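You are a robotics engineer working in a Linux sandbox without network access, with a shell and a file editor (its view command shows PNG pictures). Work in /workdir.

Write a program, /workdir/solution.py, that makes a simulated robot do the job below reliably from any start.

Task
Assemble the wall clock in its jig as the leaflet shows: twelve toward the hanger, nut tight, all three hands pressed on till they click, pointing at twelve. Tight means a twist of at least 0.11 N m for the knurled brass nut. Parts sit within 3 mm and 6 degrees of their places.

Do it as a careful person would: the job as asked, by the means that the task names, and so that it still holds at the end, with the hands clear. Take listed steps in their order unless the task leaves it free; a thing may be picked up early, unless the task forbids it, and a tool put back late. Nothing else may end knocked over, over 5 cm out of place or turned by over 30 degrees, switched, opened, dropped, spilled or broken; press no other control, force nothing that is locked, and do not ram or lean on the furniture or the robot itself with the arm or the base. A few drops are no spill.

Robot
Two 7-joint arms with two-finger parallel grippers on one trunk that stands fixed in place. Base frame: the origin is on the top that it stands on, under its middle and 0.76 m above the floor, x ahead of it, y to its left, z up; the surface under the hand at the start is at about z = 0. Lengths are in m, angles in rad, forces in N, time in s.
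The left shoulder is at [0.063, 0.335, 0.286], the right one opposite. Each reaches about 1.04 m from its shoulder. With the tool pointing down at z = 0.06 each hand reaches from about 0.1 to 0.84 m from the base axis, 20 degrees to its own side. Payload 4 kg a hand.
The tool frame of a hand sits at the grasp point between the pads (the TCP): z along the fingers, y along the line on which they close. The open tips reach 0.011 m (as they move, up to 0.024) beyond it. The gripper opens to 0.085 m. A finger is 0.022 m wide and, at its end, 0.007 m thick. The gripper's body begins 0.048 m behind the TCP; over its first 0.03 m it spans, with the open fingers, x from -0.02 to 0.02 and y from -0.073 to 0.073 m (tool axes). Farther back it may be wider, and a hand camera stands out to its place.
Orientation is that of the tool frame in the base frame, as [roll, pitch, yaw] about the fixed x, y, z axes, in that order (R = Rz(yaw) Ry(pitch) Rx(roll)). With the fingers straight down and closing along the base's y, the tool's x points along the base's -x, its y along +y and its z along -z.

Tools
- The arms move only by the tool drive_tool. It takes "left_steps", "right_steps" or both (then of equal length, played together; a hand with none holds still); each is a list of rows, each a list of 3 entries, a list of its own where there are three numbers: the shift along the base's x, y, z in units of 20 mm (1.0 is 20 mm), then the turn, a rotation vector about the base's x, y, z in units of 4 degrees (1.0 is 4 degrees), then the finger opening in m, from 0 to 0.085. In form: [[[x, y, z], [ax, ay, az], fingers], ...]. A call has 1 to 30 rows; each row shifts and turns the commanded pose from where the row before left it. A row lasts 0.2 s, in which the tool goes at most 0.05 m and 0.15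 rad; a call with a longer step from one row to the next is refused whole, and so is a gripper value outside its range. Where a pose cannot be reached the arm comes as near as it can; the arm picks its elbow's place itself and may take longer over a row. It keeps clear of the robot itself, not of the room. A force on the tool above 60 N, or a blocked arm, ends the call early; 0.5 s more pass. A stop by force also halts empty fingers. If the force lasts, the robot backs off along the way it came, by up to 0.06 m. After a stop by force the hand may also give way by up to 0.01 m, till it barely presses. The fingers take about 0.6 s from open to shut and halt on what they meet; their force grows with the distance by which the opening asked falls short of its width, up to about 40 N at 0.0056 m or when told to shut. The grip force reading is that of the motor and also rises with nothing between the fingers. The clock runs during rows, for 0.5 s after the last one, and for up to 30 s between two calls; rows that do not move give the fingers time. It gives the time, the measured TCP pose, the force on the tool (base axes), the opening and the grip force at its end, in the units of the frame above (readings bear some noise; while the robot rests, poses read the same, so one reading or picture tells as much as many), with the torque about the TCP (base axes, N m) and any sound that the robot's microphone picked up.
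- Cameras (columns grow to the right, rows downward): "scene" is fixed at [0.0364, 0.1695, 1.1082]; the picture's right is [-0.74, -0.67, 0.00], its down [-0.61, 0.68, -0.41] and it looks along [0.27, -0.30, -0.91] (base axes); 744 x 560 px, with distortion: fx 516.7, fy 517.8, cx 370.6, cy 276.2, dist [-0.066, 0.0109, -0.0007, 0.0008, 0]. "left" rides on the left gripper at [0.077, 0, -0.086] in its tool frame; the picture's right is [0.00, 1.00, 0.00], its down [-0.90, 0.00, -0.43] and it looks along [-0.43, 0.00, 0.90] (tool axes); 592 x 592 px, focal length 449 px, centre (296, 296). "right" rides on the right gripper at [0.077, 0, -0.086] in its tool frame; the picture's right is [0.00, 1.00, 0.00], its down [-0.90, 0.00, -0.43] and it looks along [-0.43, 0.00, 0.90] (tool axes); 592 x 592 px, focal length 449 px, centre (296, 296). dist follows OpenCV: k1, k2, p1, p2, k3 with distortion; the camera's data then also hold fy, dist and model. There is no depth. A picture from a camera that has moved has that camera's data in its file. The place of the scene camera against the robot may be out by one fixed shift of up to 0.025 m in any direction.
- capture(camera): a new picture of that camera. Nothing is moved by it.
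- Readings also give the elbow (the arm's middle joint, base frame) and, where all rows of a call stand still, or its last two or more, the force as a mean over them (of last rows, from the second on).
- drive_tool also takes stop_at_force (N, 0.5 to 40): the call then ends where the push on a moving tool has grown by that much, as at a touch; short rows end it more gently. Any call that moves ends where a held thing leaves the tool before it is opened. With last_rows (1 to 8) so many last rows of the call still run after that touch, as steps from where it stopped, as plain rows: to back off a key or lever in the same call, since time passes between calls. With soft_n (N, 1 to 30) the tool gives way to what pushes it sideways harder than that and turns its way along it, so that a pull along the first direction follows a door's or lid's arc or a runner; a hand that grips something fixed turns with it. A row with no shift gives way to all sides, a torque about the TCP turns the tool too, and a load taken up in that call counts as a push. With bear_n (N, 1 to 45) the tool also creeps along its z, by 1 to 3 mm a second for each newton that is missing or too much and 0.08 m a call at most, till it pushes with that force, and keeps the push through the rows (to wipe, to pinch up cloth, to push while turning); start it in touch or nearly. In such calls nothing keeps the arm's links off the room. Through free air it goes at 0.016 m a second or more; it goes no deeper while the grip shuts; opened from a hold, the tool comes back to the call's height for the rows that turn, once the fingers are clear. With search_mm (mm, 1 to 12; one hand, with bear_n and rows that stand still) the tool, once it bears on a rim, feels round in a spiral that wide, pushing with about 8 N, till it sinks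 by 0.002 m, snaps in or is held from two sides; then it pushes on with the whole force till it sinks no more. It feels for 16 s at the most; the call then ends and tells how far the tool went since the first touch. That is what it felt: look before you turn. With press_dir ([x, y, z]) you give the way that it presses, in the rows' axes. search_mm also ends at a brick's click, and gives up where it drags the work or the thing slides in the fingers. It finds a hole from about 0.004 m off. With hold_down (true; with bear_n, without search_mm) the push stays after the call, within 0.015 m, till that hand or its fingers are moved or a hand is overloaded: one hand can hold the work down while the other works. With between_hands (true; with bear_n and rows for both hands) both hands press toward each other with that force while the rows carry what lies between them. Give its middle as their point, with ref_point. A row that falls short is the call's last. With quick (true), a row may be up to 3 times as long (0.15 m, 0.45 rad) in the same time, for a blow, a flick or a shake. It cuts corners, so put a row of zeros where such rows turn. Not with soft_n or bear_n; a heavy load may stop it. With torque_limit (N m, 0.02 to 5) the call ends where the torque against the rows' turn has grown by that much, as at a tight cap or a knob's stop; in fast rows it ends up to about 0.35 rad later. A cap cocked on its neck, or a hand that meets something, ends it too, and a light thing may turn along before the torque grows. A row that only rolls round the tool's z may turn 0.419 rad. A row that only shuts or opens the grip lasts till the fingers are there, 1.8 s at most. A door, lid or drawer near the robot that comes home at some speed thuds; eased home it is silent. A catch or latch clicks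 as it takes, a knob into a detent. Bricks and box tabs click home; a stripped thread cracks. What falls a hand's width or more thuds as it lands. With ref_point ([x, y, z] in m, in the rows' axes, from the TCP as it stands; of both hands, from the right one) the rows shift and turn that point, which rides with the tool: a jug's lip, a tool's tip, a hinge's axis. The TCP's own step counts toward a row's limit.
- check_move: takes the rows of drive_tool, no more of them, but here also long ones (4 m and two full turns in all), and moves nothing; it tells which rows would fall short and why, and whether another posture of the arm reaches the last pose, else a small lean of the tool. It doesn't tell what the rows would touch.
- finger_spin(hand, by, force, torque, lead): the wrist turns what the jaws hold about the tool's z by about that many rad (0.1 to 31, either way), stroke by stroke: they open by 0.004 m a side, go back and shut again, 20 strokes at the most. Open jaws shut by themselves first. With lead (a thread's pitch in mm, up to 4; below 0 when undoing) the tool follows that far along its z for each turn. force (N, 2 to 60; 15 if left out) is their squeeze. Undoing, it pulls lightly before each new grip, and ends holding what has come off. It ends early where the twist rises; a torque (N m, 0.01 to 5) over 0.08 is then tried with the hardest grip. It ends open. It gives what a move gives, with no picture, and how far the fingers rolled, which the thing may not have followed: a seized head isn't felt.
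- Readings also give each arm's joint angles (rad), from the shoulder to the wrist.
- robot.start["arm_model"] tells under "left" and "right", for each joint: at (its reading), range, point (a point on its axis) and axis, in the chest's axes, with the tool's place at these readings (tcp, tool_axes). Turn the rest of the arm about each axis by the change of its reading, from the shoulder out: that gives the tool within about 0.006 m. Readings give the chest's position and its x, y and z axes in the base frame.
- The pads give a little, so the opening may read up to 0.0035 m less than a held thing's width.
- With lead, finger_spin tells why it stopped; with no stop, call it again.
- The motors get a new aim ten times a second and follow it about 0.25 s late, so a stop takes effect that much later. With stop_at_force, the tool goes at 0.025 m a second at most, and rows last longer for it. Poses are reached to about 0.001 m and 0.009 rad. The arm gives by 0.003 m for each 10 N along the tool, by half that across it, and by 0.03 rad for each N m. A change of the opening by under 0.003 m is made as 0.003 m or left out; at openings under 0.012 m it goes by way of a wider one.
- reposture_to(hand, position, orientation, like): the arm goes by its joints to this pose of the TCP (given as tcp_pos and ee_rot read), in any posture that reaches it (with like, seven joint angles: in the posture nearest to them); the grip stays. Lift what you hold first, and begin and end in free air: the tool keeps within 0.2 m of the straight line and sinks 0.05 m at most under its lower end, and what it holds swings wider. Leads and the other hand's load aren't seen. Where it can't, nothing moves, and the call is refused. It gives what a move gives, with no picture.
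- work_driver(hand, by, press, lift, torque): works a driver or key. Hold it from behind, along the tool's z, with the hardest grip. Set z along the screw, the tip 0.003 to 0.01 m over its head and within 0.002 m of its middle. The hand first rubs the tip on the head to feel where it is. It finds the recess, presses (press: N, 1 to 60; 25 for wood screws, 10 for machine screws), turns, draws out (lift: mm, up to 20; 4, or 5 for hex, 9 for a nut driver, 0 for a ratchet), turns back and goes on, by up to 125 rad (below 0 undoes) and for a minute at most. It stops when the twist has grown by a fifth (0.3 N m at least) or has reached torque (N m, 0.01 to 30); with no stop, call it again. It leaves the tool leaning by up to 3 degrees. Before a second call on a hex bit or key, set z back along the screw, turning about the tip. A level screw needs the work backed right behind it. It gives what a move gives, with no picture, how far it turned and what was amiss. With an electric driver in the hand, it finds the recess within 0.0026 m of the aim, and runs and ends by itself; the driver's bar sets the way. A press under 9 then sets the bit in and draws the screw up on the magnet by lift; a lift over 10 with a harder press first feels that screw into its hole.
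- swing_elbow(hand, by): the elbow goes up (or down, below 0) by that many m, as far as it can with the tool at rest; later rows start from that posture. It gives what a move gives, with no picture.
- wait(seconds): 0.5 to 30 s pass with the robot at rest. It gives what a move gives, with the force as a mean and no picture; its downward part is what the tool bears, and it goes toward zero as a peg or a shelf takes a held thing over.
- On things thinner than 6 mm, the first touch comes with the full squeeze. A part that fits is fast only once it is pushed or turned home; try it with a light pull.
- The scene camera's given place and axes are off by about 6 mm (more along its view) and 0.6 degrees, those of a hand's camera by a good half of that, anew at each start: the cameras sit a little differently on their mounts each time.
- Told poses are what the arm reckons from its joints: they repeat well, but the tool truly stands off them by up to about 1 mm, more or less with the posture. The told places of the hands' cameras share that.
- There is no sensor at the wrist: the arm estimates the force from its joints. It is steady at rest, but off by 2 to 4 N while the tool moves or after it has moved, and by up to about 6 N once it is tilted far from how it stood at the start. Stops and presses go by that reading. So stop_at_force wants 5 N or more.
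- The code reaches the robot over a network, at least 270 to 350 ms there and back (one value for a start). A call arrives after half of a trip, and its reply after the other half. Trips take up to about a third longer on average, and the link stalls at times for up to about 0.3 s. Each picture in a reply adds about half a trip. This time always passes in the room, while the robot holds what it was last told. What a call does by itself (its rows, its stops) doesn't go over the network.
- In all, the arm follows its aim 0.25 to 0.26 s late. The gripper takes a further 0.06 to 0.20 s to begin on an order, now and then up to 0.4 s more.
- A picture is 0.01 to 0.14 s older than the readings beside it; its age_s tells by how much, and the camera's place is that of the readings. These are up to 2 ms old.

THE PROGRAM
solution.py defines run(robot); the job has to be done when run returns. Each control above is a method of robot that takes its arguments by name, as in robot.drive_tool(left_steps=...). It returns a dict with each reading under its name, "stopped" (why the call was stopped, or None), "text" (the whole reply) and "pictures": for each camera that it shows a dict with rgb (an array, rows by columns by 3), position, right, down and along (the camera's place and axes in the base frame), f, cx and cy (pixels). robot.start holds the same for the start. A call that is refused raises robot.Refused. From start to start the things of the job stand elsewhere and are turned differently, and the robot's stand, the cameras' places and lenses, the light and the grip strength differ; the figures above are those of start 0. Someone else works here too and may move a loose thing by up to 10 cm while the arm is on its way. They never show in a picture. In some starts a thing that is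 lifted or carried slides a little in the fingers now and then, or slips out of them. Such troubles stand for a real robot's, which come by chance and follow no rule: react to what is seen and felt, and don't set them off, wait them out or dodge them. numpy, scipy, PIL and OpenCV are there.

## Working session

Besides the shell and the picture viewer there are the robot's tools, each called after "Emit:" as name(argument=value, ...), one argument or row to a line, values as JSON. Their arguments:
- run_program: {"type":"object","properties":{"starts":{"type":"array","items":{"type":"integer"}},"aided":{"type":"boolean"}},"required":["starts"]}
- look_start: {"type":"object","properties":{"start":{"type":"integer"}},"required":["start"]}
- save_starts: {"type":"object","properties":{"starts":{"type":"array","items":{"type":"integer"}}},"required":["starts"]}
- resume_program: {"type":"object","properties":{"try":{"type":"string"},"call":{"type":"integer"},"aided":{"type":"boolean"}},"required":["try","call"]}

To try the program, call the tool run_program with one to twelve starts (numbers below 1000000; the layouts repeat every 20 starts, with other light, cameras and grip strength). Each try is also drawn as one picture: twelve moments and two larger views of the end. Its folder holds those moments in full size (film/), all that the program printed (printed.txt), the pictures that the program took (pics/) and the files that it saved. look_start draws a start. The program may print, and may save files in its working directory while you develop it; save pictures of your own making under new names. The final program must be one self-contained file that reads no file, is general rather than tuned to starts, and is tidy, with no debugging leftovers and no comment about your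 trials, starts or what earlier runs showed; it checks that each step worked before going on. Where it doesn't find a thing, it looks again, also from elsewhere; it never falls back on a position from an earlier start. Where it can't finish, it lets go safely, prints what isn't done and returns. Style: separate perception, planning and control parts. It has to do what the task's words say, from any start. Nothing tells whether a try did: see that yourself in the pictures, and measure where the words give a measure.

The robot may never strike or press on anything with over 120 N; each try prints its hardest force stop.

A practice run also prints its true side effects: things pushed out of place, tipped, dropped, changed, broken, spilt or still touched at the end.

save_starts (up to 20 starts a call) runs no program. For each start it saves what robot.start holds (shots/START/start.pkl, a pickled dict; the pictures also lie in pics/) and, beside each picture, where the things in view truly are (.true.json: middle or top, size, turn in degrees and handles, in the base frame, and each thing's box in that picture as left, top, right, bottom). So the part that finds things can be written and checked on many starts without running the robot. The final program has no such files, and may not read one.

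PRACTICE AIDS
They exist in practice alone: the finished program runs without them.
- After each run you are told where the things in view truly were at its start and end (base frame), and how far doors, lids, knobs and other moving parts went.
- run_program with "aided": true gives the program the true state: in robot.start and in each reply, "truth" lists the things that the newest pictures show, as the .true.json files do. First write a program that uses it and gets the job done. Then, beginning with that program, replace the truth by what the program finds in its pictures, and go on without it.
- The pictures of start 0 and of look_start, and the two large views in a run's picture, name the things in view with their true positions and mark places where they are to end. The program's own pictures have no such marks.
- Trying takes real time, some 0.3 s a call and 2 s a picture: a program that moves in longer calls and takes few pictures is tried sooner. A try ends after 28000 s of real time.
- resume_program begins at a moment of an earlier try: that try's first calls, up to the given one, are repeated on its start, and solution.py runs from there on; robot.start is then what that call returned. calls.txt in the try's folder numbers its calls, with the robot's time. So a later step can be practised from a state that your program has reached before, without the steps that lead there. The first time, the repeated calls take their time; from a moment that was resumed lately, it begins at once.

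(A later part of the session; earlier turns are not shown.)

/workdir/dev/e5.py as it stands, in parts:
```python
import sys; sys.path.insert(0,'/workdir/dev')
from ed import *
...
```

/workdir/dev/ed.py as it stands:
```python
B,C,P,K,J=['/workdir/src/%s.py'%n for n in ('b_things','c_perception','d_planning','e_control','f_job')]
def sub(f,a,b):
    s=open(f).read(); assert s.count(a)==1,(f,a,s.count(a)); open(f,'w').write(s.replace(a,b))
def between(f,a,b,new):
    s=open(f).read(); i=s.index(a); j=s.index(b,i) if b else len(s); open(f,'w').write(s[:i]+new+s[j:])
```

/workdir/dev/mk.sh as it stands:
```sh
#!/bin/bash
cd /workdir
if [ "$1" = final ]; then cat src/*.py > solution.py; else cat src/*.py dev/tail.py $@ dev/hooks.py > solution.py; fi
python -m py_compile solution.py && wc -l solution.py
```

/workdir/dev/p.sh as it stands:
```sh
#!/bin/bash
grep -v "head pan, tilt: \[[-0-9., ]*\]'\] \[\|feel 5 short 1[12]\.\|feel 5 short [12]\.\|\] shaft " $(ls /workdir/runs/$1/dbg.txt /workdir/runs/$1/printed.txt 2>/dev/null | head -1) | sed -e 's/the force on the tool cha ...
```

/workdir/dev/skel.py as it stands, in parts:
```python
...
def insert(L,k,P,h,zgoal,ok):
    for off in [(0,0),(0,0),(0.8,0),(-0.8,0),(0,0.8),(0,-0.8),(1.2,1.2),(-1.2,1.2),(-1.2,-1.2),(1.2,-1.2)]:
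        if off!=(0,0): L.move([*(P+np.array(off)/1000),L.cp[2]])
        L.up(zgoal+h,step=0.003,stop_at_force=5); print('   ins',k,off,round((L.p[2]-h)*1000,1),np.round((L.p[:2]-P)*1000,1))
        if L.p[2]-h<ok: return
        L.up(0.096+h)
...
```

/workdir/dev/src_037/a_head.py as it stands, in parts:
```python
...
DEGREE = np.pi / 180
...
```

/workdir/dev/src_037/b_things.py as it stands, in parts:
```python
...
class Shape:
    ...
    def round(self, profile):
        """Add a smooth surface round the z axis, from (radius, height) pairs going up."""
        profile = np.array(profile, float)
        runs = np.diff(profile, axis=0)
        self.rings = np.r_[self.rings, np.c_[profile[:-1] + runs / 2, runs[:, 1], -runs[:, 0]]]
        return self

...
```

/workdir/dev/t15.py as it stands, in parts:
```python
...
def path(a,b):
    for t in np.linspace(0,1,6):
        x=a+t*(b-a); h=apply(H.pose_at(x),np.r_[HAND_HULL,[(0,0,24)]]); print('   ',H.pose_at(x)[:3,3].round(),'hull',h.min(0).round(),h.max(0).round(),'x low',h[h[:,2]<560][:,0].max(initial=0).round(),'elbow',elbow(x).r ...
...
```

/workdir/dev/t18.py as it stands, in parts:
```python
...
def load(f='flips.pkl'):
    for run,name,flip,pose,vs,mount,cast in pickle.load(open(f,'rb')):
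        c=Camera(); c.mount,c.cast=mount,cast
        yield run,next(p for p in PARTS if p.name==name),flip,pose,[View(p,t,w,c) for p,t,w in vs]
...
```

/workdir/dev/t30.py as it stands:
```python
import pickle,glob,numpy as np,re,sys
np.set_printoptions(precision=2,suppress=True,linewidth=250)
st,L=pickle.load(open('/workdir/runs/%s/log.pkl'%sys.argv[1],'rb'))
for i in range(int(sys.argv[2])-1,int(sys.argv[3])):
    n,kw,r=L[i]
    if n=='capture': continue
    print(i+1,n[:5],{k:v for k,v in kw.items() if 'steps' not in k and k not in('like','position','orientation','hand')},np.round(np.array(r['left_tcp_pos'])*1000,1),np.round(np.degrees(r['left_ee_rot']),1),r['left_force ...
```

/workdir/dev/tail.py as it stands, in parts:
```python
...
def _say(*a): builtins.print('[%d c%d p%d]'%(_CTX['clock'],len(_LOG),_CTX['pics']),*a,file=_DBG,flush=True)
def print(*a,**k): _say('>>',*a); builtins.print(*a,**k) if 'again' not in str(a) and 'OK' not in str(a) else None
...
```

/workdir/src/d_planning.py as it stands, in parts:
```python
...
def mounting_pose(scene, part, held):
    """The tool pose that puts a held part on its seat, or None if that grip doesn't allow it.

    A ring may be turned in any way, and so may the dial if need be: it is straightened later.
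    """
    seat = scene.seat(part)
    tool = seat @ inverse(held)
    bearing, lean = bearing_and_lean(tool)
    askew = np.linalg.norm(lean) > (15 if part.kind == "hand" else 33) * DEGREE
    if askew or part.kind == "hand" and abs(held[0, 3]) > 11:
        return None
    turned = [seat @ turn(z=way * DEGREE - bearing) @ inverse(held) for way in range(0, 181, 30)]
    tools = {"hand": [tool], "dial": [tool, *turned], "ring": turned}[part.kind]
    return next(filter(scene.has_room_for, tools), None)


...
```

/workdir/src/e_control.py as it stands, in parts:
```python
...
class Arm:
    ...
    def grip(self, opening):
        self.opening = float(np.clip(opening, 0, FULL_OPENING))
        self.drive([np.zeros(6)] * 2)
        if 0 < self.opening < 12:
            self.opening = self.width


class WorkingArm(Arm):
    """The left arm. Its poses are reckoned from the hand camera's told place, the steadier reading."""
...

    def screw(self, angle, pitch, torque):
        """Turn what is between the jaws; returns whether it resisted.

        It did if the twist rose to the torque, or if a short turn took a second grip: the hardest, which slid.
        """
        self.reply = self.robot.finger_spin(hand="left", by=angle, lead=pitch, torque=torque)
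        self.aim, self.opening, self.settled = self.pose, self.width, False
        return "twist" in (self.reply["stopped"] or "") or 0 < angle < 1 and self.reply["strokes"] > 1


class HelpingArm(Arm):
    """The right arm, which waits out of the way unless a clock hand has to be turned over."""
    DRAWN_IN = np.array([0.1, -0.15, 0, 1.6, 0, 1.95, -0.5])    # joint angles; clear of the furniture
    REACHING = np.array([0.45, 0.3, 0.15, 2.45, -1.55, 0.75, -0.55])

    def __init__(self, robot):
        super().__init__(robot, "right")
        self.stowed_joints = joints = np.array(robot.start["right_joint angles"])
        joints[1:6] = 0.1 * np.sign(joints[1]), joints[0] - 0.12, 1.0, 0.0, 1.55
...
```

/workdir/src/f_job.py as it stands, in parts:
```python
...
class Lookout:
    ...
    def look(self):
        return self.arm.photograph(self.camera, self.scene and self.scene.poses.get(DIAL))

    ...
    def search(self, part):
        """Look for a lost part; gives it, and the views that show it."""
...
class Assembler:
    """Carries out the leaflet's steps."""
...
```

```bash
cd /workdir; python dev/t30.py 038_start707 176 190 | cut -c1-220; python - <<'E'
import pickle,glob,numpy as np
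st,L=pickle.load(open('/workdir/runs/038_start707/log.pkl','rb'))
for i in range(178,200):
    n,kw,r=L[i]
    t={x['name']:x for x in r.get('truth') or []}
    if n=='capture': print(i+1,[(k[:6],t[k]['centre'],t[k]['tilt'],t[k]['yaw']) for k in ('steel washer','clock movement','berry clock dial') if k in t])
E
ls runs/038_start707/pics | sed -n 50,62p
```

```text
176 drive {} [332.4 -65.4  83.1] [ 179.9   -0.2 -179.9] [-1.2, -0.8, 2.1] 36.3 [ 0.85  0.68 -0.17  1.69  0.15  0.79  2.04]  
177 drive {'stop_at_force': 5} [332.4 -65.4  74.4] [ 179.9   -0.2 -179.9] [-1.1, 0.4, 1.9] 36.3 [ 0.85  0.69 -0.17  1.7   0.15  0.77  2.04]  
178 drive {} [332.3 -65.4  74.2] [ 179.9   -0.2 -179.9] [-1.1, 0.4, 1.9] 22.5 [ 0.85  0.69 -0.17  1.7   0.16  0.77  2.04]  
179 drive {} [332.1 -65.7  83.5] [ 179.9   -0.2 -179.9] [-0.5, -1.0, -0.6] 22.5 [ 0.85  0.68 -0.18  1.69  0.15  0.79  2.04]  
181 drive {} [267.6 132.2 120.3] [ 178.6    2.2 -180. ] [0.3, -0.7, 0.9] 21.3 [ 0.64  0.28 -0.19  2.29  0.18  0.58  2.16]  
183 drive {} [267.5 125.9 116.3] [ 161.3   -1.7 -180. ] [0.1, 0.0, 1.3] 21.3 [ 0.86  0.46 -0.12  2.05  0.26  0.94  1.98]  
184 drive {'stop_at_force': 5} [268.4 124.5  98.1] [162.1  -1.6 179.9] [-1.4, -3.1, 4.2] 9.3 [ 0.86  0.5  -0.12  2.07  0.28  0.87  1.97] stopped in row 9 (le 
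185 drive {'stop_at_force': 5} [268.3 122.9  99.6] [162.6  -1.6 179.9] [-1.2, -4.1, 5.0] 8.7 [ 0.85  0.49 -0.12  2.07  0.27  0.87  1.98] stopped in row 2 (le 
186 drive {} [268.3 122.3 100.3] [163.1  -1.4 179.9] [-1.5, 0.0, 1.3] 14.4 [ 0.85  0.49 -0.13  2.08  0.27  0.86  1.97]  
187 drive {} [267.5 119.  119.2] [ 161.3   -1.8 -180. ] [-0.7, 0.1, 0.2] 14.4 [ 0.86  0.47 -0.14  2.02  0.26  0.96  1.98]  
188 drive {} [267.8 119.5 250.8] [ 161.4   -1.8 -180. ] [0.1, -0.7, -0.1] 14.4 [ 0.81  0.25 -0.18  1.82  0.2   1.37  2.08]  
189 drive {} [260.5 133.6 304.9] [-180.     0.2 -179.9] [0.2, -1.1, 0.6] 85.2 [ 0.64 -0.05 -0.13  1.91 -0.    1.27  2.38]  
180 [('steel ', [0.333, -0.066, 0.063], 2, -85.0), ('clock ', [0.283, 0.133, 0.066], 0, -87.0), ('berry ', [0.269, 0.132, 0.067], 0, -84.0)]
182 [('steel ', [0.269, 0.133, 0.104], 19, -90.0), ('clock ', [0.283, 0.133, 0.066], 0, -87.0), ('berry ', [0.269, 0.132, 0.067], 0, -84.0)]
190 [('steel ', [0.269, 0.132, 0.081], 72, -83.0), ('clock ', [0.283, 0.13, 0.07], 9, -87.0), ('berry ', [0.27, 0.129, 0.071], 9, -84.0)]
193 [('steel ', [0.269, 0.132, 0.081], 72, -83.0), ('clock ', [0.283, 0.13, 0.07], 9, -87.0), ('berry ', [0.27, 0.129, 0.071], 9, -84.0)]
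195 [('steel ', [0.269, 0.132, 0.081], 72, -83.0), ('clock ', [0.283, 0.13, 0.07], 9, -87.0), ('berry ', [0.27, 0.129, 0.071], 9, -84.0)]
197 [('steel ', [0.269, 0.132, 0.081], 72, -83.0), ('clock ', [0.283, 0.13, 0.07], 9, -87.0), ('berry ', [0.27, 0.129, 0.071], 9, -84.0)]
199 [('steel ', [0.269, 0.132, 0.081], 72, -83.0), ('clock ', [0.283, 0.13, 0.07], 9, -87.0), ('berry ', [0.27, 0.129, 0.071], 9, -84.0)]
093_left.png
095_left.json
095_left.png
099_left.json
099_left.png
103_left.json
103_left.png
108_left.json
108_left.png
112_left.json
112_left.png
117_left.json
117_left.png
```

```bash
cd /workdir; cat > dev/t31.py <<'E'
import pickle,glob,numpy as np
seen={}
for f in sorted(glob.glob('/workdir/runs/0[23]*/log.pkl')):
    k=f.split('/')[-2].split('start')[1]
    if k in seen: continue
    try: st,L=pickle.load(open(f,'rb'))
    except Exception: continue
    seen[k]=max(r.get('left_finger_force',0) for n,kw,r in L)
print(sorted((round(v),k) for k,v in seen.items()))
E
python dev/t31.py
```

```text
[(20, '509'), (21, '102'), (22, '207'), (22, '313'), (22, '314'), (22, '513'), (22, '709'), (23, '200'), (24, '605'), (24, '701'), (25, '323'), (25, '711'), (26, '100'), (26, '103'), (26, '606'), (26, '703'), (26, '705'), (26, '708'), (27, '507'), (27, '607'), (28, '322'), (28, '504'), (29, '603'), (29, '702'), (30, '209'), (30, '317'), (30, '503'), (31, '211'), (31, '315'), (31, '413'), (32, '206'), (32, '601'), (33, '201'), (33, '404'), (33, '408'), (34, '318'), (34, '600'), (34, '604'), (35, '208'), (36, '113'), (36, '2'), (36, '204'), (36, '316'), (36, '411'), (37, '700'), (38, '319'), (39, '202'), (39, '320'), (39, '502'), (40, '405'), (40, '706'), (41, '205'), (41, '510'), (41, '602'), (41, '707'), (42, '203'), (42, '506'), (42, '710'), (43, '312'), (43, '505'),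 (44, '210'), (44, '321'), (44, '402'), (44, '500'), (44, '501'), (44, '508'), (45, '704')]
```

```bash
cd /workdir; python - <<'E'
import glob,re,numpy as np
for f in sorted(glob.glob('runs/0[23]*/dbg.txt')):
    run=f.split('/')[1]
    if int(run[:3]) not in (21,22,23,24,35,36,37,38): continue
    L=open(f).read().split('\n')
    for i,l in enumerate(L):
        m=re.search(r'held (washer|gasket|nut) \[(.*?)\] \[(.*?)\]',l)
        if m:
            a=np.array(m[3].split(),float); d=np.array(m[2].split(),float)
            if abs(a[0])>5:
                print(run,l[:120]); 
                for k in L[i+1:i+3]: print('      ',k[:130])
E
grep -h "again" runs/02[1-4]*/dbg.txt runs/03[5-8]*/dbg.txt | sed 's/^\[[^]]*\] >> //; s/row [0-9]*/row N/' | cut -c1-90 | sort | uniq -c | sort -rn
```

```text
038_start707 [343 c182 p55]  held washer [-2.  -0.2 -1.4] [17.1 -4.3 -0. ]  TRUE [269. 133.] z99 h0 t19
       [347 c184 p55]   feel 5 short 12.6 F [-1.4, -3.1, 4.2]
       [347 c184 p55] >> washer: it left the fingers; trying again
     19 minute hand: the arm fell short; trying again
      8 nut: stopped in row N (left hand): the held thing left the tool; the commanded pose is now
      6 dial: it left the fingers; trying again
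      4 nut: stopped in row N (left hand): the force on the tool passed its limit at 60 N (the rea
      3 nut: the arm fell short; trying again
      3 nut: it left the fingers; trying again
      2 washer: it is no longer where it was; trying again
      2 second hand: it had to be drawn into the open; trying again
      2 nut: it is no longer where it was; trying again
      2 minute hand: stopped in row N (left hand): the held thing left the tool; the commanded pos
      1 washer: it left the fingers; trying again
      1 nut: the fingers met something; trying again
      1 dial: the arm fell short; trying again
```

View /workdir/runs/038_start707/film.png

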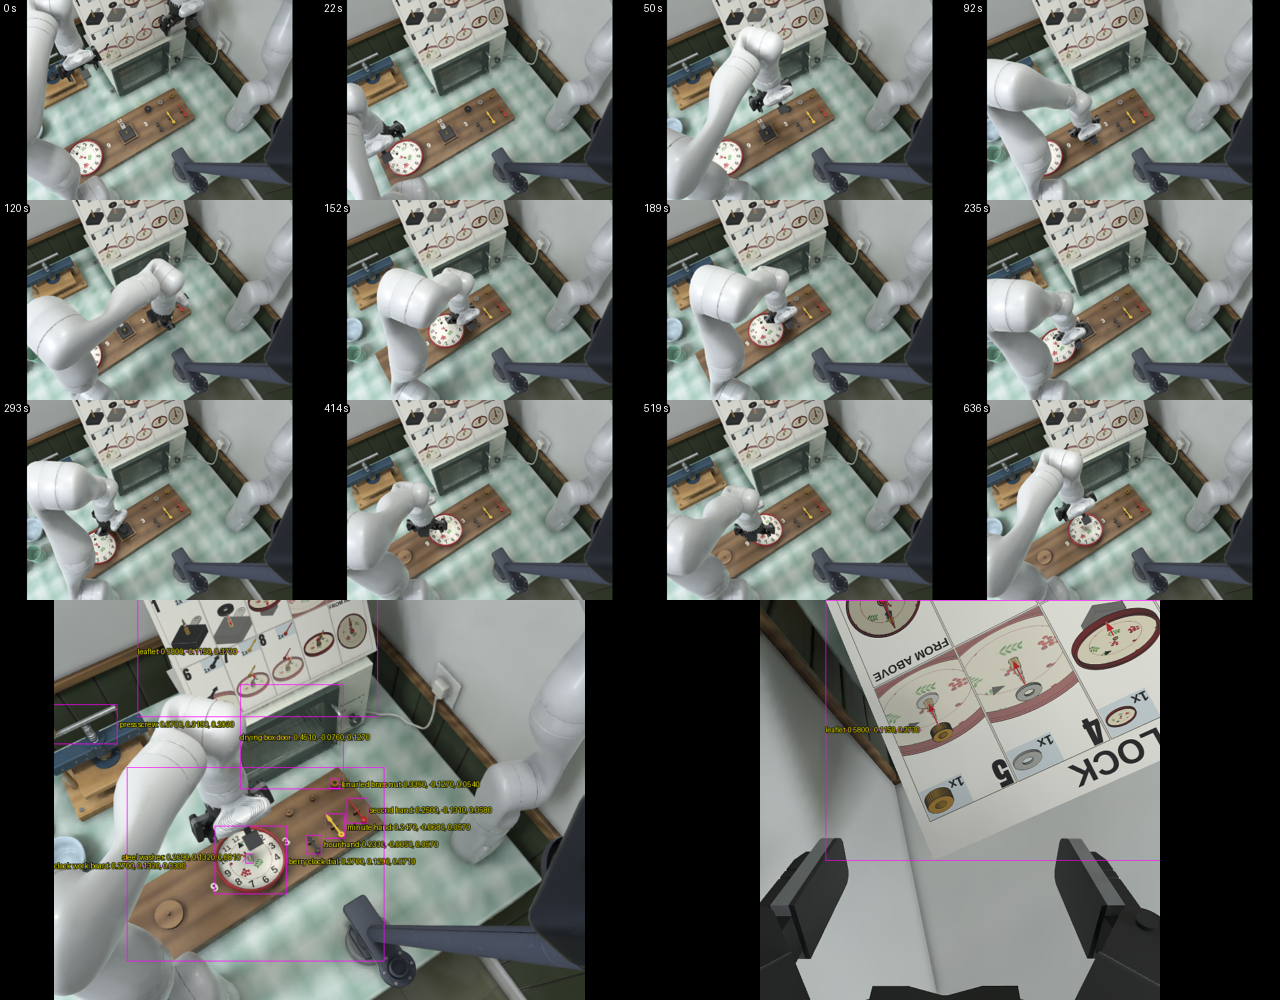

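```bash
cd /workdir; cat > dev/e6.py <<'E'
import sys; sys.path.insert(0,'/workdir/dev')
from ed import *
between(K,"    def screw(self","class HelpingArm",'''    def screw(self, angle, pitch, torque):
        """Turn what is between the jaws; returns whether it resisted.

        Short turns and undoing take the hardest grip. A short turn that needs a second stroke has been
        resisted too, though the fingers slid before the twist rose to the torque.
        """
        force = 60 if angle < 1 else 15
        self.reply = self.robot.finger_spin(hand="left", by=angle, force=force, lead=pitch, torque=torque)
        self.aim, self.opening, self.settled = self.pose, self.width, False
        return "twist" in (self.reply["stopped"] or "") or 0 < angle < 1 and self.reply["strokes"] > 1


''')
sub(P,'''    if askew or part.kind == "hand" and abs(held[0, 3]) > 11:
        return None
''','''    insecure = {"hand": abs(held[0, 3]) > 11, "dial": False, "ring": abs(held[1, 2]) > np.sin(9 * DEGREE)}[part.kind]
    if askew or insecure:
        return None
''')
sub(P,'''    A ring may be turned in any way, and so may the dial if need be: it is straightened later.
''','''    A ring may be turned in any way, and so may the dial if need be: it is straightened later.
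    A ring that has begun to roll over between the pads would flip at the first touch.
''')
E
python dev/e6.py
cat > dev/x_spin.py <<'E'


def _spin_log():
    old=Assembler.turn_nut; osc=WorkingArm.screw
    def sc(s,*a):
        r=osc(s,*a); q=s.reply; s.last_spin='%.2f/%d %s'%(q['fingers rolled'],q['strokes'],q.get('heard') or ''); return r
    def logged(s,a,t):
        r=old(s,a,t)
        if a<12 or r:
            s.eyes.look(); g=lambda n:_TRUTH.get(n,{}).get('yaw')
            _say('SPIN %.2f %.2f'%(a,t),r,s.arm.last_spin,'nut',g('knurled brass nut'),'dial',g('berry clock dial'),'mov',g('clock movement'))
        return r
    Assembler.turn_nut=logged; WorkingArm.screw=sc
_spin_log()
E
dev/mk.sh dev/x_spin.py
```

```text
2006 solution.py
```

Emit:
run_program(
  starts=[800,801,802,803,804,805,806,807,808,809,810,509],
  aided=true,
)

```text
start 800: the program ran to its end; ended at 715 s after 270 calls; force stops 0; side effects: none; picture: runs/039_start800/film.png
truly, at the start (base frame, m): rubber gasket middle [0.357, -0.055, 0.054], turned -90.0 degrees; berry clock dial middle [0.305, 0.28, 0.057], turned -55.0 degrees; steel washer middle [0.357, -0.12, 0.053], turned -90.0 degrees; knurled brass nut middle [0.357, -0.182, 0.054], turned -90.0 degrees; hour hand middle [0.261, -0.055, 0.057], turned -90.0 degrees; minute hand middle [0.271, -0.119, 0.057], turned -90.0 degrees; second hand middle [0.272, -0.182, 0.058], turned -90.0 degrees; leaflet middle [0.63, -0.165, 0.373], turned -90.0 degrees; drying box door middle [0.501, -0.126, 0.127], turned to 0.0 degrees (shut 0.0, open 110.0); drying box plug middle [0.42, -0.498, 0.16], turned -180.0 degrees; drying box knob middle [0.494, -0.304, 0.08], turned to -35.0 degrees (shut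 -35.0, open 35.0); press screw middle [0.72, 0.27, 0.203], turned to 0.0 degrees (shut 0.0, open 1620.0); press ram middle [0.72, 0.25, 0.101], slid to 0.0 (shut 0.0, open 0.036); press plate middle [0.72, 0.25, 0.069], slid to -0.0 (shut 0.0, open 0.014); clock movement middle [0.318, 0.08, 0.066], turned -90.0 degrees; drying box cord middle [0.472, -0.44, 0.031]
truly, at the end (base frame, m): berry clock dial middle [0.305, 0.08, 0.067], turned -88.0 degrees; steel washer middle [0.305, 0.08, 0.066], turned -92.0 degrees; knurled brass nut middle [0.305, 0.08, 0.071], turned -112.0 degrees; hour hand middle [0.322, 0.081, 0.079], turned -90.0 degrees; minute hand middle [0.333, 0.08, 0.085], turned -91.0 degrees; second hand middle [0.333, 0.082, 0.092], turned -87.0 degrees; clock work board middle [0.305, 0.08, 0.03], turned -90.0 degrees; leaflet middle [0.63, -0.165, 0.373], turned -90.0 degrees; drying box door middle [0.501, -0.126, 0.127], turned to 0.0 degrees (shut 0.0, open 110.0)
truly, parts that move: drying box door turns from 0 (shut) to 110 (open) degrees: 0 at the start, 0 to 0 on the way, 0 at the end; drying box knob turns from -35 (shut) to 35 (open) degrees: -35 at the start, -35 to -35 on the way, -35 at the end; press screw turns from 0 (shut) to 1620 (open) degrees: 0 at the start, 0 to 0 on the way, 0 at the end; press ram slides from 0 (shut) to 36 (open) mm: 0 at the start, 0 to 0 on the way, 0 at the end; press plate slides from 0 (shut) to 14 (open) mm: -0 at the start, -0 to -0 on the way, -0 at the end; kitchen scale tare button slides from 0 (shut) to 2 (open) mm: -0 at the start, -0 to -0 on the way, -0 at the end
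The clock is assembled.

start 801: the program ran to its end; ended at 797 s after 289 calls; force stops 0; side effects: none; picture: runs/039_start801/film.png
truly, at the start (base frame, m): rubber gasket middle [0.357, -0.005, 0.054], turned -90.0 degrees; berry clock dial middle [0.305, 0.33, 0.057], turned -55.0 degrees; steel washer middle [0.357, -0.07, 0.053], turned -90.0 degrees; knurled brass nut middle [0.357, -0.132, 0.054], turned -90.0 degrees; hour hand middle [0.26, -0.005, 0.057], turned -90.0 degrees; minute hand middle [0.271, -0.069, 0.057], turned -90.0 degrees; second hand middle [0.271, -0.132, 0.058], turned -90.0 degrees; leaflet middle [0.63, -0.115, 0.373], turned -90.0 degrees; drying box door middle [0.501, -0.076, 0.127], turned to 0.0 degrees (shut 0.0, open 110.0); clock movement middle [0.318, 0.13, 0.066], turned -90.0 degrees; drying box knob middle [0.494, -0.254, 0.08], turned to -35.0 degrees (shut -35.0, open 35.0); clock work board middle [0.305, 0.13, 0.03], turned -90.0 degrees; drying box plug middle [0.42, -0.448, 0.16], turned 180.0 degrees; press screw middle [0.72, 0.319, 0.203], turned to 0.0 degrees (shut 0.0, open 1620.0); press ram middle [0.72, 0.3, 0.101], slid to 0.0 (shut 0.0, open 0.036); drying box cord middle [0.471, -0.39, 0.031]
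truly, at the end (base frame, m): berry clock dial middle [0.306, 0.131, 0.067], turned -88.0 degrees; steel washer middle [0.305, 0.131, 0.066], turned -92.0 degrees; knurled brass nut middle [0.305, 0.13, 0.071], turned -115.0 degrees; hour hand middle [0.322, 0.131, 0.079], turned -89.0 degrees; minute hand middle [0.333, 0.13, 0.085], turned -90.0 degrees; second hand middle [0.333, 0.131, 0.092], turned -89.0 degrees; clock work board middle [0.305, 0.13, 0.03], turned -90.0 degrees; drying box door middle [0.501, -0.076, 0.127], turned to 0.0 degrees (shut 0.0, open 110.0); leaflet middle [0.63, -0.115, 0.373], turned -90.0 degrees
truly, parts that move: drying box door turns from 0 (shut) to 110 (open) degrees: 0 at the start, 0 to 0 on the way, 0 at the end; drying box knob turns from -35 (shut) to 35 (open) degrees: -35 at the start, -35 to -35 on the way, -35 at the end; press screw turns from 0 (shut) to 1620 (open) degrees: 0 at the start, 0 to 0 on the way, 0 at the end; press ram slides from 0 (shut) to 36 (open) mm: 0 at the start, 0 to 0 on the way, 0 at the end; press plate slides from 0 (shut) to 14 (open) mm: -0 at the start, -0 to -0 on the way, -0 at the end
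The clock is assembled.

start 802: the program ran to its end; ended at 950 s after 365 calls; force stops 0; side effects: none; picture: runs/039_start802/film.png
truly, at the start (base frame, m): rubber gasket middle [0.307, -0.005, 0.054], turned -90.0 degrees; berry clock dial middle [0.255, 0.33, 0.057], turned -55.0 degrees; steel washer middle [0.307, -0.07, 0.053], turned -90.0 degrees; knurled brass nut middle [0.307, -0.132, 0.054], turned -90.0 degrees; hour hand middle [0.21, -0.005, 0.057], turned -90.0 degrees; minute hand middle [0.221, -0.069, 0.057], turned -90.0 degrees; second hand middle [0.221, -0.132, 0.058], turned -90.0 degrees; leaflet middle [0.58, -0.115, 0.373], turned -90.0 degrees; drying box door middle [0.451, -0.076, 0.127], turned to 0.0 degrees (shut 0.0, open 110.0); drying box knob middle [0.444, -0.254, 0.08], turned to -35.0 degrees (shut -35.0, open 35.0); press screw middle [0.67, 0.319, 0.203], turned to 0.0 degrees (shut 0.0, open 1620.0); clock movement middle [0.268, 0.13, 0.066], turned -90.0 degrees; drying box plug middle [0.37, -0.448, 0.16], turned 180.0 degrees; clock work board middle [0.255, 0.13, 0.03], turned -90.0 degrees; press ram middle [0.67, 0.3, 0.101], slid to 0.0 (shut 0.0, open 0.036); press plate middle [0.67, 0.3, 0.069], slid to -0.0 (shut 0.0, open 0.014)
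truly, at the end (base frame, m): berry clock dial middle [0.256, 0.13, 0.067], turned -89.0 degrees; steel washer middle [0.255, 0.131, 0.066], turned -93.0 degrees; knurled brass nut middle [0.255, 0.13, 0.071], turned -107.0 degrees; hour hand middle [0.273, 0.131, 0.079], turned -87.0 degrees; minute hand middle [0.283, 0.131, 0.085], turned -90.0 degrees; second hand middle [0.284, 0.131, 0.092], turned -90.0 degrees; clock work board middle [0.255, 0.13, 0.03], turned -90.0 degrees; leaflet middle [0.58, -0.115, 0.373], turned -90.0 degrees; drying box door middle [0.451, -0.076, 0.127], turned to 0.0 degrees (shut 0.0, open 110.0)
truly, parts that move: drying box door turns from 0 (shut) to 110 (open) degrees: 0 at the start, 0 to 0 on the way, 0 at the end; drying box knob turns from -35 (shut) to 35 (open) degrees: -35 at the start, -35 to -35 on the way, -35 at the end; press screw turns from 0 (shut) to 1620 (open) degrees: 0 at the start, 0 to 0 on the way, 0 at the end; press ram slides from 0 (shut) to 36 (open) mm: 0 at the start, 0 to 0 on the way, 0 at the end; press plate slides from 0 (shut) to 14 (open) mm: -0 at the start, -0 to -0 on the way, -0 at the end; kitchen scale tare button slides from 0 (shut) to 2 (open) mm: -0 at the start, -0 to -0 on the way, -0 at the end
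The clock is assembled.

start 803: the program ran to its end; ended at 770 s after 284 calls; force stops 0; side effects: none; picture: runs/039_start803/film.png
truly, at the start (base frame, m): rubber gasket middle [0.307, -0.055, 0.054], turned -90.0 degrees; berry clock dial middle [0.255, 0.28, 0.057], turned -55.0 degrees; steel washer middle [0.307, -0.12, 0.053], turned -90.0 degrees; knurled brass nut middle [0.307, -0.182, 0.054], turned -90.0 degrees; hour hand middle [0.21, -0.055, 0.057], turned -90.0 degrees; minute hand middle [0.221, -0.119, 0.057], turned -90.0 degrees; second hand middle [0.221, -0.182, 0.058], turned -90.0 degrees; leaflet middle [0.58, -0.165, 0.373], turned -90.0 degrees; drying box knob middle [0.444, -0.304, 0.08], turned to -35.0 degrees (shut -35.0, open 35.0); drying box plug middle [0.37, -0.498, 0.16], turned 180.0 degrees; drying box door middle [0.451, -0.126, 0.127], turned to 0.0 degrees (shut 0.0, open 110.0); drying box cord middle [0.421, -0.44, 0.031]; clock movement middle [0.268, 0.08, 0.066], turned -90.0 degrees; clock work board middle [0.255, 0.08, 0.03], turned -90.0 degrees; press screw middle [0.67, 0.269, 0.203], turned to 0.0 degrees (shut 0.0, open 1620.0); press ram middle [0.67, 0.25, 0.101], slid to 0.0 (shut 0.0, open 0.036)
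truly, at the end (base frame, m): berry clock dial middle [0.256, 0.081, 0.067], turned -90.0 degrees; steel washer middle [0.256, 0.081, 0.066], turned -92.0 degrees; knurled brass nut middle [0.255, 0.08, 0.071], turned -113.0 degrees; hour hand middle [0.273, 0.08, 0.079], turned -91.0 degrees; minute hand middle [0.283, 0.08, 0.085], turned -92.0 degrees; second hand middle [0.284, 0.08, 0.092], turned -92.0 degrees; clock work board middle [0.255, 0.08, 0.03], turned -90.0 degrees; leaflet middle [0.58, -0.165, 0.373], turned -90.0 degrees; drying box door middle [0.451, -0.126, 0.127], turned to 0.0 degrees (shut 0.0, open 110.0)
truly, parts that move: drying box knob turns from -35 (shut) to 35 (open) degrees: -35 at the start, -35 to -35 on the way, -35 at the end; drying box door turns from 0 (shut) to 110 (open) degrees: 0 at the start, 0 to 0 on the way, 0 at the end; press screw turns from 0 (shut) to 1620 (open) degrees: 0 at the start, 0 to 0 on the way, 0 at the end; press ram slides from 0 (shut) to 36 (open) mm: 0 at the start, 0 to 0 on the way, 0 at the end; press plate slides from 0 (shut) to 14 (open) mm: -0 at the start, -0 to -0 on the way, -0 at the end
The clock is assembled.

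start 804: the program ran to its end; ended at 791 s after 307 calls; force stops 0; side effects: none; picture: runs/039_start804/film.png
truly, at the start (base frame, m): rubber gasket middle [0.307, -0.005, 0.054], turned -90.0 degrees; berry clock dial middle [0.255, 0.33, 0.057], turned -55.0 degrees; steel washer middle [0.307, -0.07, 0.053], turned -90.0 degrees; knurled brass nut middle [0.307, -0.132, 0.054], turned -90.0 degrees; hour hand middle [0.21, -0.005, 0.057], turned -90.0 degrees; minute hand middle [0.221, -0.069, 0.057], turned -90.0 degrees; second hand middle [0.221, -0.132, 0.058], turned -90.0 degrees; leaflet middle [0.58, -0.115, 0.373], turned -90.0 degrees; drying box knob middle [0.444, -0.254, 0.08], turned to -35.0 degrees (shut -35.0, open 35.0); drying box door middle [0.451, -0.076, 0.127], turned to 0.0 degrees (shut 0.0, open 110.0); drying box plug middle [0.37, -0.448, 0.16], turned 180.0 degrees; clock movement middle [0.268, 0.13, 0.066], turned -90.0 degrees; drying box cord middle [0.421, -0.39, 0.031]; clock work board middle [0.255, 0.13, 0.03], turned -90.0 degrees; press screw middle [0.67, 0.319, 0.203], turned to 0.0 degrees (shut 0.0, open 1620.0)
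truly, at the end (base frame, m): berry clock dial middle [0.255, 0.13, 0.067], turned -90.0 degrees; steel washer middle [0.255, 0.13, 0.066], turned -94.0 degrees; knurled brass nut middle [0.255, 0.13, 0.071], turned -111.0 degrees; hour hand middle [0.272, 0.13, 0.079], turned -91.0 degrees; minute hand middle [0.283, 0.13, 0.085], turned -90.0 degrees; second hand middle [0.283, 0.13, 0.092], turned -90.0 degrees; clock work board middle [0.255, 0.13, 0.03], turned -90.0 degrees; drying box door middle [0.451, -0.076, 0.127], turned to 0.0 degrees (shut 0.0, open 110.0); leaflet middle [0.58, -0.115, 0.373], turned -90.0 degrees
truly, parts that move: drying box knob turns from -35 (shut) to 35 (open) degrees: -35 at the start, -35 to -35 on the way, -35 at the end; drying box door turns from 0 (shut) to 110 (open) degrees: 0 at the start, 0 to 0 on the way, 0 at the end; press screw turns from 0 (shut) to 1620 (open) degrees: 0 at the start, 0 to 0 on the way, 0 at the end; press ram slides from 0 (shut) to 36 (open) mm: 0 at the start, 0 to 0 on the way, 0 at the end; kitchen scale tare button slides from 0 (shut) to 2 (open) mm: -0 at the start, -0 to -0 on the way, -0 at the end; press plate slides from 0 (shut) to 14 (open) mm: -0 at the start, -0 to -0 on the way, -0 at the end
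The clock is assembled.

start 805: the program ran to its end; ended at 718 s after 267 calls; force stops 0; side effects: none; picture: runs/039_start805/film.png
truly, at the start (base frame, m): rubber gasket middle [0.357, -0.005, 0.054], turned -90.0 degrees; berry clock dial middle [0.305, 0.33, 0.057], turned -55.0 degrees; steel washer middle [0.357, -0.07, 0.053], turned -90.0 degrees; knurled brass nut middle [0.357, -0.132, 0.054], turned -90.0 degrees; hour hand middle [0.26, -0.005, 0.057], turned -90.0 degrees; minute hand middle [0.271, -0.069, 0.057], turned -90.0 degrees; second hand middle [0.271, -0.132, 0.058], turned -90.0 degrees; leaflet middle [0.63, -0.115, 0.373], turned -90.0 degrees; drying box door middle [0.501, -0.076, 0.127], turned to 0.0 degrees (shut 0.0, open 110.0); drying box knob middle [0.494, -0.254, 0.08], turned to -35.0 degrees (shut -35.0, open 35.0); clock movement middle [0.318, 0.13, 0.066], turned -90.0 degrees; clock work board middle [0.305, 0.13, 0.03], turned -90.0 degrees; drying box cord middle [0.471, -0.39, 0.031]
truly, at the end (base frame, m): berry clock dial middle [0.305, 0.131, 0.067], turned -89.0 degrees; steel washer middle [0.305, 0.131, 0.066], turned -93.0 degrees; knurled brass nut middle [0.305, 0.13, 0.071], turned -112.0 degrees; hour hand middle [0.322, 0.13, 0.079], turned -90.0 degrees; minute hand middle [0.333, 0.131, 0.085], turned -89.0 degrees; second hand middle [0.333, 0.131, 0.092], turned -89.0 degrees; clock work board middle [0.305, 0.13, 0.03], turned -90.0 degrees; drying box door middle [0.501, -0.076, 0.127], turned to 0.0 degrees (shut 0.0, open 110.0); leaflet middle [0.63, -0.115, 0.373], turned -90.0 degrees
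truly, parts that move: drying box door turns from 0 (shut) to 110 (open) degrees: 0 at the start, 0 to 0 on the way, 0 at the end; drying box knob turns from -35 (shut) to 35 (open) degrees: -35 at the start, -35 to -35 on the way, -35 at the end; press screw turns from 0 (shut) to 1620 (open) degrees: 0 at the start, 0 to 0 on the way, 0 at the end; press ram slides from 0 (shut) to 36 (open) mm: 0 at the start, 0 to 0 on the way, 0 at the end; press plate slides from 0 (shut) to 14 (open) mm: -0 at the start, -0 to -0 on the way, -0 at the end
The clock is assembled.

start 806: the program ran to its end; ended at 793 s after 302 calls; force stops 0; side effects: none; picture: runs/039_start806/film.png
truly, at the start (base frame, m): rubber gasket middle [0.307, -0.005, 0.054], turned -90.0 degrees; berry clock dial middle [0.255, 0.33, 0.057], turned -55.0 degrees; steel washer middle [0.307, -0.07, 0.053], turned -90.0 degrees; knurled brass nut middle [0.307, -0.132, 0.054], turned -90.0 degrees; hour hand middle [0.21, -0.005, 0.057], turned -90.0 degrees; minute hand middle [0.221, -0.069, 0.057], turned -90.0 degrees; second hand middle [0.221, -0.132, 0.058], turned -90.0 degrees; leaflet middle [0.58, -0.115, 0.373], turned -90.0 degrees; drying box door middle [0.451, -0.076, 0.127], turned to 0.0 degrees (shut 0.0, open 110.0); drying box knob middle [0.444, -0.254, 0.08], turned to -35.0 degrees (shut -35.0, open 35.0); drying box plug middle [0.37, -0.448, 0.16], turned 180.0 degrees; clock movement middle [0.268, 0.13, 0.066], turned -90.0 degrees; press screw middle [0.67, 0.319, 0.203], turned to 0.0 degrees (shut 0.0, open 1620.0); drying box cord middle [0.421, -0.39, 0.031]; clock work board middle [0.255, 0.13, 0.03], turned -90.0 degrees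; press ram middle [0.67, 0.3, 0.101], slid to 0.0 (shut 0.0, open 0.036)
truly, at the end (base frame, m): berry clock dial middle [0.255, 0.13, 0.067], turned -91.0 degrees; steel washer middle [0.255, 0.129, 0.066], turned -95.0 degrees; knurled brass nut middle [0.255, 0.129, 0.071], turned -113.0 degrees; hour hand middle [0.272, 0.13, 0.079], turned -89.0 degrees; minute hand middle [0.283, 0.129, 0.085], turned -90.0 degrees; second hand middle [0.283, 0.129, 0.092], turned -91.0 degrees; clock work board middle [0.255, 0.13, 0.03], turned -90.0 degrees; drying box door middle [0.451, -0.076, 0.127], turned to 0.0 degrees (shut 0.0, open 110.0); leaflet middle [0.58, -0.115, 0.373], turned -90.0 degrees
truly, parts that move: drying box door turns from 0 (shut) to 110 (open) degrees: 0 at the start, 0 to 0 on the way, 0 at the end; drying box knob turns from -35 (shut) to 35 (open) degrees: -35 at the start, -35 to -35 on the way, -35 at the end; press screw turns from 0 (shut) to 1620 (open) degrees: 0 at the start, 0 to 0 on the way, 0 at the end; press ram slides from 0 (shut) to 36 (open) mm: 0 at the start, 0 to 0 on the way, 0 at the end; press plate slides from 0 (shut) to 14 (open) mm: -0 at the start, -0 to -0 on the way, -0 at the end; kitchen scale tare button slides from 0 (shut) to 2 (open) mm: -0 at the start, -0 to -0 on the way, -0 at the end
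The clock is assembled.

start 807: the program ran to its end; ended at 739 s after 274 calls; force stops 0; side effects: none; picture: runs/039_start807/film.png
truly, at the start (base frame, m): rubber gasket middle [0.307, -0.005, 0.054], turned -90.0 degrees; berry clock dial middle [0.255, 0.33, 0.057], turned -55.0 degrees; steel washer middle [0.307, -0.07, 0.053], turned -90.0 degrees; knurled brass nut middle [0.307, -0.132, 0.054], turned -90.0 degrees; hour hand middle [0.211, -0.005, 0.057], turned -90.0 degrees; minute hand middle [0.221, -0.069, 0.057], turned -90.0 degrees; second hand middle [0.222, -0.132, 0.058], turned -90.0 degrees; leaflet middle [0.58, -0.115, 0.373], turned -90.0 degrees; drying box door middle [0.451, -0.076, 0.127], turned to 0.0 degrees (shut 0.0, open 110.0); drying box knob middle [0.444, -0.254, 0.08], turned to -35.0 degrees (shut -35.0, open 35.0); press screw middle [0.67, 0.32, 0.203], turned to 0.0 degrees (shut 0.0, open 1620.0); clock movement middle [0.268, 0.13, 0.066], turned -90.0 degrees; clock work board middle [0.255, 0.13, 0.03], turned -90.0 degrees; press ram middle [0.67, 0.3, 0.101], slid to 0.0 (shut 0.0, open 0.036); drying box plug middle [0.37, -0.448, 0.16], turned -180.0 degrees; press plate middle [0.67, 0.3, 0.069], slid to -0.0 (shut 0.0, open 0.014)
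truly, at the end (base frame, m): berry clock dial middle [0.256, 0.131, 0.067], turned -90.0 degrees; steel washer middle [0.255, 0.131, 0.066], turned -92.0 degrees; knurled brass nut middle [0.256, 0.131, 0.071], turned -110.0 degrees; hour hand middle [0.273, 0.13, 0.079], turned -90.0 degrees; minute hand middle [0.284, 0.131, 0.085], turned -90.0 degrees; second hand middle [0.284, 0.13, 0.092], turned -90.0 degrees; clock work board middle [0.255, 0.13, 0.03], turned -90.0 degrees; leaflet middle [0.58, -0.115, 0.373], turned -90.0 degrees; drying box door middle [0.451, -0.076, 0.127], turned to 0.0 degrees (shut 0.0, open 110.0)
truly, parts that move: drying box door turns from 0 (shut) to 110 (open) degrees: 0 at the start, 0 to 0 on the way, 0 at the end; drying box knob turns from -35 (shut) to 35 (open) degrees: -35 at the start, -35 to -35 on the way, -35 at the end; press screw turns from 0 (shut) to 1620 (open) degrees: 0 at the start, 0 to 0 on the way, 0 at the end; press ram slides from 0 (shut) to 36 (open) mm: 0 at the start, 0 to 0 on the way, 0 at the end; press plate slides from 0 (shut) to 14 (open) mm: -0 at the start, -0 to -0 on the way, -0 at the end; kitchen scale tare button slides from 0 (shut) to 2 (open) mm: -0 at the start, -0 to -0 on the way, -0 at the end
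The clock is assembled.

start 808: the program ran to its end; ended at 716 s after 267 calls; force stops 0; side effects: none; picture: runs/039_start808/film.png
truly, at the start (base frame, m): rubber gasket middle [0.307, -0.005, 0.054], turned -90.0 degrees; berry clock dial middle [0.255, 0.33, 0.057], turned -55.0 degrees; steel washer middle [0.307, -0.07, 0.053], turned -90.0 degrees; knurled brass nut middle [0.307, -0.132, 0.054], turned -90.0 degrees; hour hand middle [0.21, -0.005, 0.057], turned -90.0 degrees; minute hand middle [0.221, -0.069, 0.057], turned -90.0 degrees; second hand middle [0.221, -0.132, 0.058], turned -90.0 degrees; leaflet middle [0.58, -0.115, 0.373], turned -90.0 degrees; drying box knob middle [0.444, -0.254, 0.08], turned to -35.0 degrees (shut -35.0, open 35.0); drying box door middle [0.451, -0.076, 0.127], turned to 0.0 degrees (shut 0.0, open 110.0); drying box plug middle [0.37, -0.448, 0.16], turned 180.0 degrees; press screw middle [0.67, 0.319, 0.203], turned to 0.0 degrees (shut 0.0, open 1620.0); drying box cord middle [0.421, -0.39, 0.031]; clock movement middle [0.268, 0.13, 0.066], turned -90.0 degrees; press ram middle [0.67, 0.3, 0.101], slid to 0.0 (shut 0.0, open 0.036); clock work board middle [0.255, 0.13, 0.03], turned -90.0 degrees
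truly, at the end (base frame, m): berry clock dial middle [0.255, 0.13, 0.067], turned -90.0 degrees; steel washer middle [0.255, 0.129, 0.066], turned -95.0 degrees; knurled brass nut middle [0.255, 0.13, 0.071], turned -110.0 degrees; hour hand middle [0.273, 0.129, 0.079], turned -91.0 degrees; minute hand middle [0.283, 0.13, 0.085], turned -90.0 degrees; second hand middle [0.284, 0.13, 0.092], turned -90.0 degrees; clock work board middle [0.255, 0.13, 0.03], turned -90.0 degrees; drying box door middle [0.451, -0.076, 0.127], turned to 0.0 degrees (shut 0.0, open 110.0); leaflet middle [0.58, -0.115, 0.373], turned -90.0 degrees
truly, parts that move: drying box knob turns from -35 (shut) to 35 (open) degrees: -35 at the start, -35 to -35 on the way, -35 at the end; drying box door turns from 0 (shut) to 110 (open) degrees: 0 at the start, 0 to 0 on the way, 0 at the end; press screw turns from 0 (shut) to 1620 (open) degrees: 0 at the start, 0 to 0 on the way, 0 at the end; press ram slides from 0 (shut) to 36 (open) mm: 0 at the start, 0 to 0 on the way, 0 at the end; press plate slides from 0 (shut) to 14 (open) mm: -0 at the start, -0 to -0 on the way, -0 at the end; kitchen scale tare button slides from 0 (shut) to 2 (open) mm: -0 at the start, -0 to -0 on the way, -0 at the end
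The clock is assembled.

start 809: the program ran to its end; ended at 858 s after 328 calls; force stops 0; side effects: none; picture: runs/039_start809/film.png
truly, at the start (base frame, m): rubber gasket middle [0.307, -0.005, 0.054], turned -90.0 degrees; berry clock dial middle [0.255, 0.33, 0.057], turned -55.0 degrees; steel washer middle [0.307, -0.07, 0.053], turned -90.0 degrees; knurled brass nut middle [0.307, -0.132, 0.054], turned -90.0 degrees; hour hand middle [0.21, -0.005, 0.057], turned -90.0 degrees; minute hand middle [0.221, -0.069, 0.057], turned -90.0 degrees; second hand middle [0.221, -0.132, 0.058], turned -90.0 degrees; leaflet middle [0.58, -0.115, 0.373], turned -90.0 degrees; drying box door middle [0.451, -0.076, 0.127], turned to 0.0 degrees (shut 0.0, open 110.0); drying box knob middle [0.444, -0.254, 0.08], turned to -35.0 degrees (shut -35.0, open 35.0); drying box plug middle [0.37, -0.448, 0.16], turned 180.0 degrees; clock movement middle [0.268, 0.13, 0.066], turned -90.0 degrees; drying box cord middle [0.421, -0.39, 0.031]; clock work board middle [0.255, 0.13, 0.03], turned -90.0 degrees; press screw middle [0.67, 0.319, 0.203], turned to 0.0 degrees (shut 0.0, open 1620.0); press ram middle [0.67, 0.3, 0.101], slid to 0.0 (shut 0.0, open 0.036)
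truly, at the end (base frame, m): berry clock dial middle [0.255, 0.13, 0.067], turned -89.0 degrees; steel washer middle [0.255, 0.13, 0.066], turned -92.0 degrees; knurled brass nut middle [0.255, 0.13, 0.071], turned -110.0 degrees; hour hand middle [0.272, 0.131, 0.079], turned -87.0 degrees; minute hand middle [0.283, 0.131, 0.085], turned -89.0 degrees; second hand middle [0.283, 0.131, 0.092], turned -89.0 degrees; clock work board middle [0.255, 0.13, 0.03], turned -90.0 degrees; drying box door middle [0.451, -0.076, 0.127], turned to 0.0 degrees (shut 0.0, open 110.0); leaflet middle [0.58, -0.115, 0.373], turned -90.0 degrees
truly, parts that move: drying box door turns from 0 (shut) to 110 (open) degrees: 0 at the start, 0 to 0 on the way, 0 at the end; drying box knob turns from -35 (shut) to 35 (open) degrees: -35 at the start, -35 to -35 on the way, -35 at the end; press screw turns from 0 (shut) to 1620 (open) degrees: 0 at the start, 0 to 0 on the way, 0 at the end; press ram slides from 0 (shut) to 36 (open) mm: 0 at the start, 0 to 0 on the way, 0 at the end; press plate slides from 0 (shut) to 14 (open) mm: -0 at the start, -0 to -0 on the way, -0 at the end
The clock is assembled.

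start 810: the program ran to its end; ended at 855 s after 314 calls; force stops 0; side effects: none; picture: runs/039_start810/film.png
truly, at the start (base frame, m): rubber gasket middle [0.357, -0.055, 0.054], turned -90.0 degrees; berry clock dial middle [0.305, 0.28, 0.057], turned -55.0 degrees; steel washer middle [0.357, -0.12, 0.053], turned -90.0 degrees; knurled brass nut middle [0.357, -0.182, 0.054], turned -90.0 degrees; hour hand middle [0.26, -0.055, 0.057], turned -90.0 degrees; minute hand middle [0.271, -0.119, 0.057], turned -90.0 degrees; second hand middle [0.271, -0.182, 0.058], turned -90.0 degrees; drying box plug middle [0.42, -0.498, 0.16], turned 180.0 degrees; leaflet middle [0.63, -0.165, 0.373], turned -90.0 degrees; drying box knob middle [0.494, -0.304, 0.08], turned to -35.0 degrees (shut -35.0, open 35.0); drying box door middle [0.501, -0.126, 0.127], turned to 0.0 degrees (shut 0.0, open 110.0); press screw middle [0.72, 0.269, 0.203], turned to 0.0 degrees (shut 0.0, open 1620.0); drying box cord middle [0.471, -0.44, 0.031]; press ram middle [0.72, 0.25, 0.101], slid to 0.0 (shut 0.0, open 0.036); clock movement middle [0.318, 0.08, 0.066], turned -90.0 degrees; press plate middle [0.72, 0.25, 0.069], slid to -0.0 (shut 0.0, open 0.014)
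truly, at the end (base frame, m): berry clock dial middle [0.305, 0.08, 0.067], turned -90.0 degrees; steel washer middle [0.305, 0.08, 0.066], turned -94.0 degrees; knurled brass nut middle [0.305, 0.08, 0.071], turned -113.0 degrees; hour hand middle [0.322, 0.08, 0.079], turned -89.0 degrees; minute hand middle [0.333, 0.079, 0.085], turned -91.0 degrees; second hand middle [0.333, 0.079, 0.092], turned -91.0 degrees; clock work board middle [0.305, 0.08, 0.03], turned -90.0 degrees; leaflet middle [0.63, -0.165, 0.373], turned -90.0 degrees; drying box door middle [0.501, -0.126, 0.127], turned to 0.0 degrees (shut 0.0, open 110.0)
truly, parts that move: drying box knob turns from -35 (shut) to 35 (open) degrees: -35 at the start, -35 to -35 on the way, -35 at the end; drying box door turns from 0 (shut) to 110 (open) degrees: 0 at the start, 0 to 0 on the way, 0 at the end; press screw turns from 0 (shut) to 1620 (open) degrees: 0 at the start, 0 to 0 on the way, 0 at the end; press ram slides from 0 (shut) to 36 (open) mm: 0 at the start, 0 to 0 on the way, 0 at the end; press plate slides from 0 (shut) to 14 (open) mm: -0 at the start, -0 to -0 on the way, -0 at the end
The clock is assembled.

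start 509: the program ran to its end; ended at 766 s after 288 calls; force stops 0; side effects: none; picture: runs/039_start509/film.png
truly, at the start (base frame, m): rubber gasket middle [0.307, -0.005, 0.054], turned -90.0 degrees; berry clock dial middle [0.255, 0.33, 0.057], turned -55.0 degrees; steel washer middle [0.307, -0.07, 0.053], turned -90.0 degrees; knurled brass nut middle [0.307, -0.132, 0.054], turned -90.0 degrees; hour hand middle [0.21, -0.005, 0.057], turned -90.0 degrees; minute hand middle [0.221, -0.069, 0.057], turned -90.0 degrees; second hand middle [0.221, -0.132, 0.058], turned -90.0 degrees; leaflet middle [0.58, -0.115, 0.373], turned -90.0 degrees; drying box door middle [0.451, -0.076, 0.127], turned to 0.0 degrees (shut 0.0, open 110.0); drying box knob middle [0.444, -0.254, 0.08], turned to -35.0 degrees (shut -35.0, open 35.0); drying box plug middle [0.37, -0.448, 0.16], turned 180.0 degrees; press screw middle [0.67, 0.319, 0.203], turned to 0.0 degrees (shut 0.0, open 1620.0); clock movement middle [0.268, 0.13, 0.066], turned -90.0 degrees; clock work board middle [0.255, 0.13, 0.03], turned -90.0 degrees; press ram middle [0.67, 0.3, 0.101], slid to 0.0 (shut 0.0, open 0.036); drying box cord middle [0.421, -0.39, 0.031]
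truly, at the end (base frame, m): berry clock dial middle [0.256, 0.13, 0.067], turned -89.0 degrees; steel washer middle [0.256, 0.13, 0.066], turned -93.0 degrees; knurled brass nut middle [0.256, 0.13, 0.071], turned -106.0 degrees; hour hand middle [0.273, 0.13, 0.079], turned -91.0 degrees; minute hand middle [0.284, 0.131, 0.085], turned -89.0 degrees; second hand middle [0.284, 0.13, 0.092], turned -91.0 degrees; clock work board middle [0.255, 0.13, 0.03], turned -90.0 degrees; drying box door middle [0.451, -0.076, 0.127], turned to 0.0 degrees (shut 0.0, open 110.0); leaflet middle [0.58, -0.115, 0.373], turned -90.0 degrees
truly, parts that move: drying box door turns from 0 (shut) to 110 (open) degrees: 0 at the start, 0 to 0 on the way, 0 at the end; drying box knob turns from -35 (shut) to 35 (open) degrees: -35 at the start, -35 to -35 on the way, -35 at the end; press screw turns from 0 (shut) to 1620 (open) degrees: 0 at the start, 0 to 0 on the way, 0 at the end; press ram slides from 0 (shut) to 36 (open) mm: 0 at the start, 0 to 0 on the way, 0 at the end; press plate slides from 0 (shut) to 14 (open) mm: -0 at the start, -0 to -0 on the way, -0 at the end
The clock is assembled.
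```

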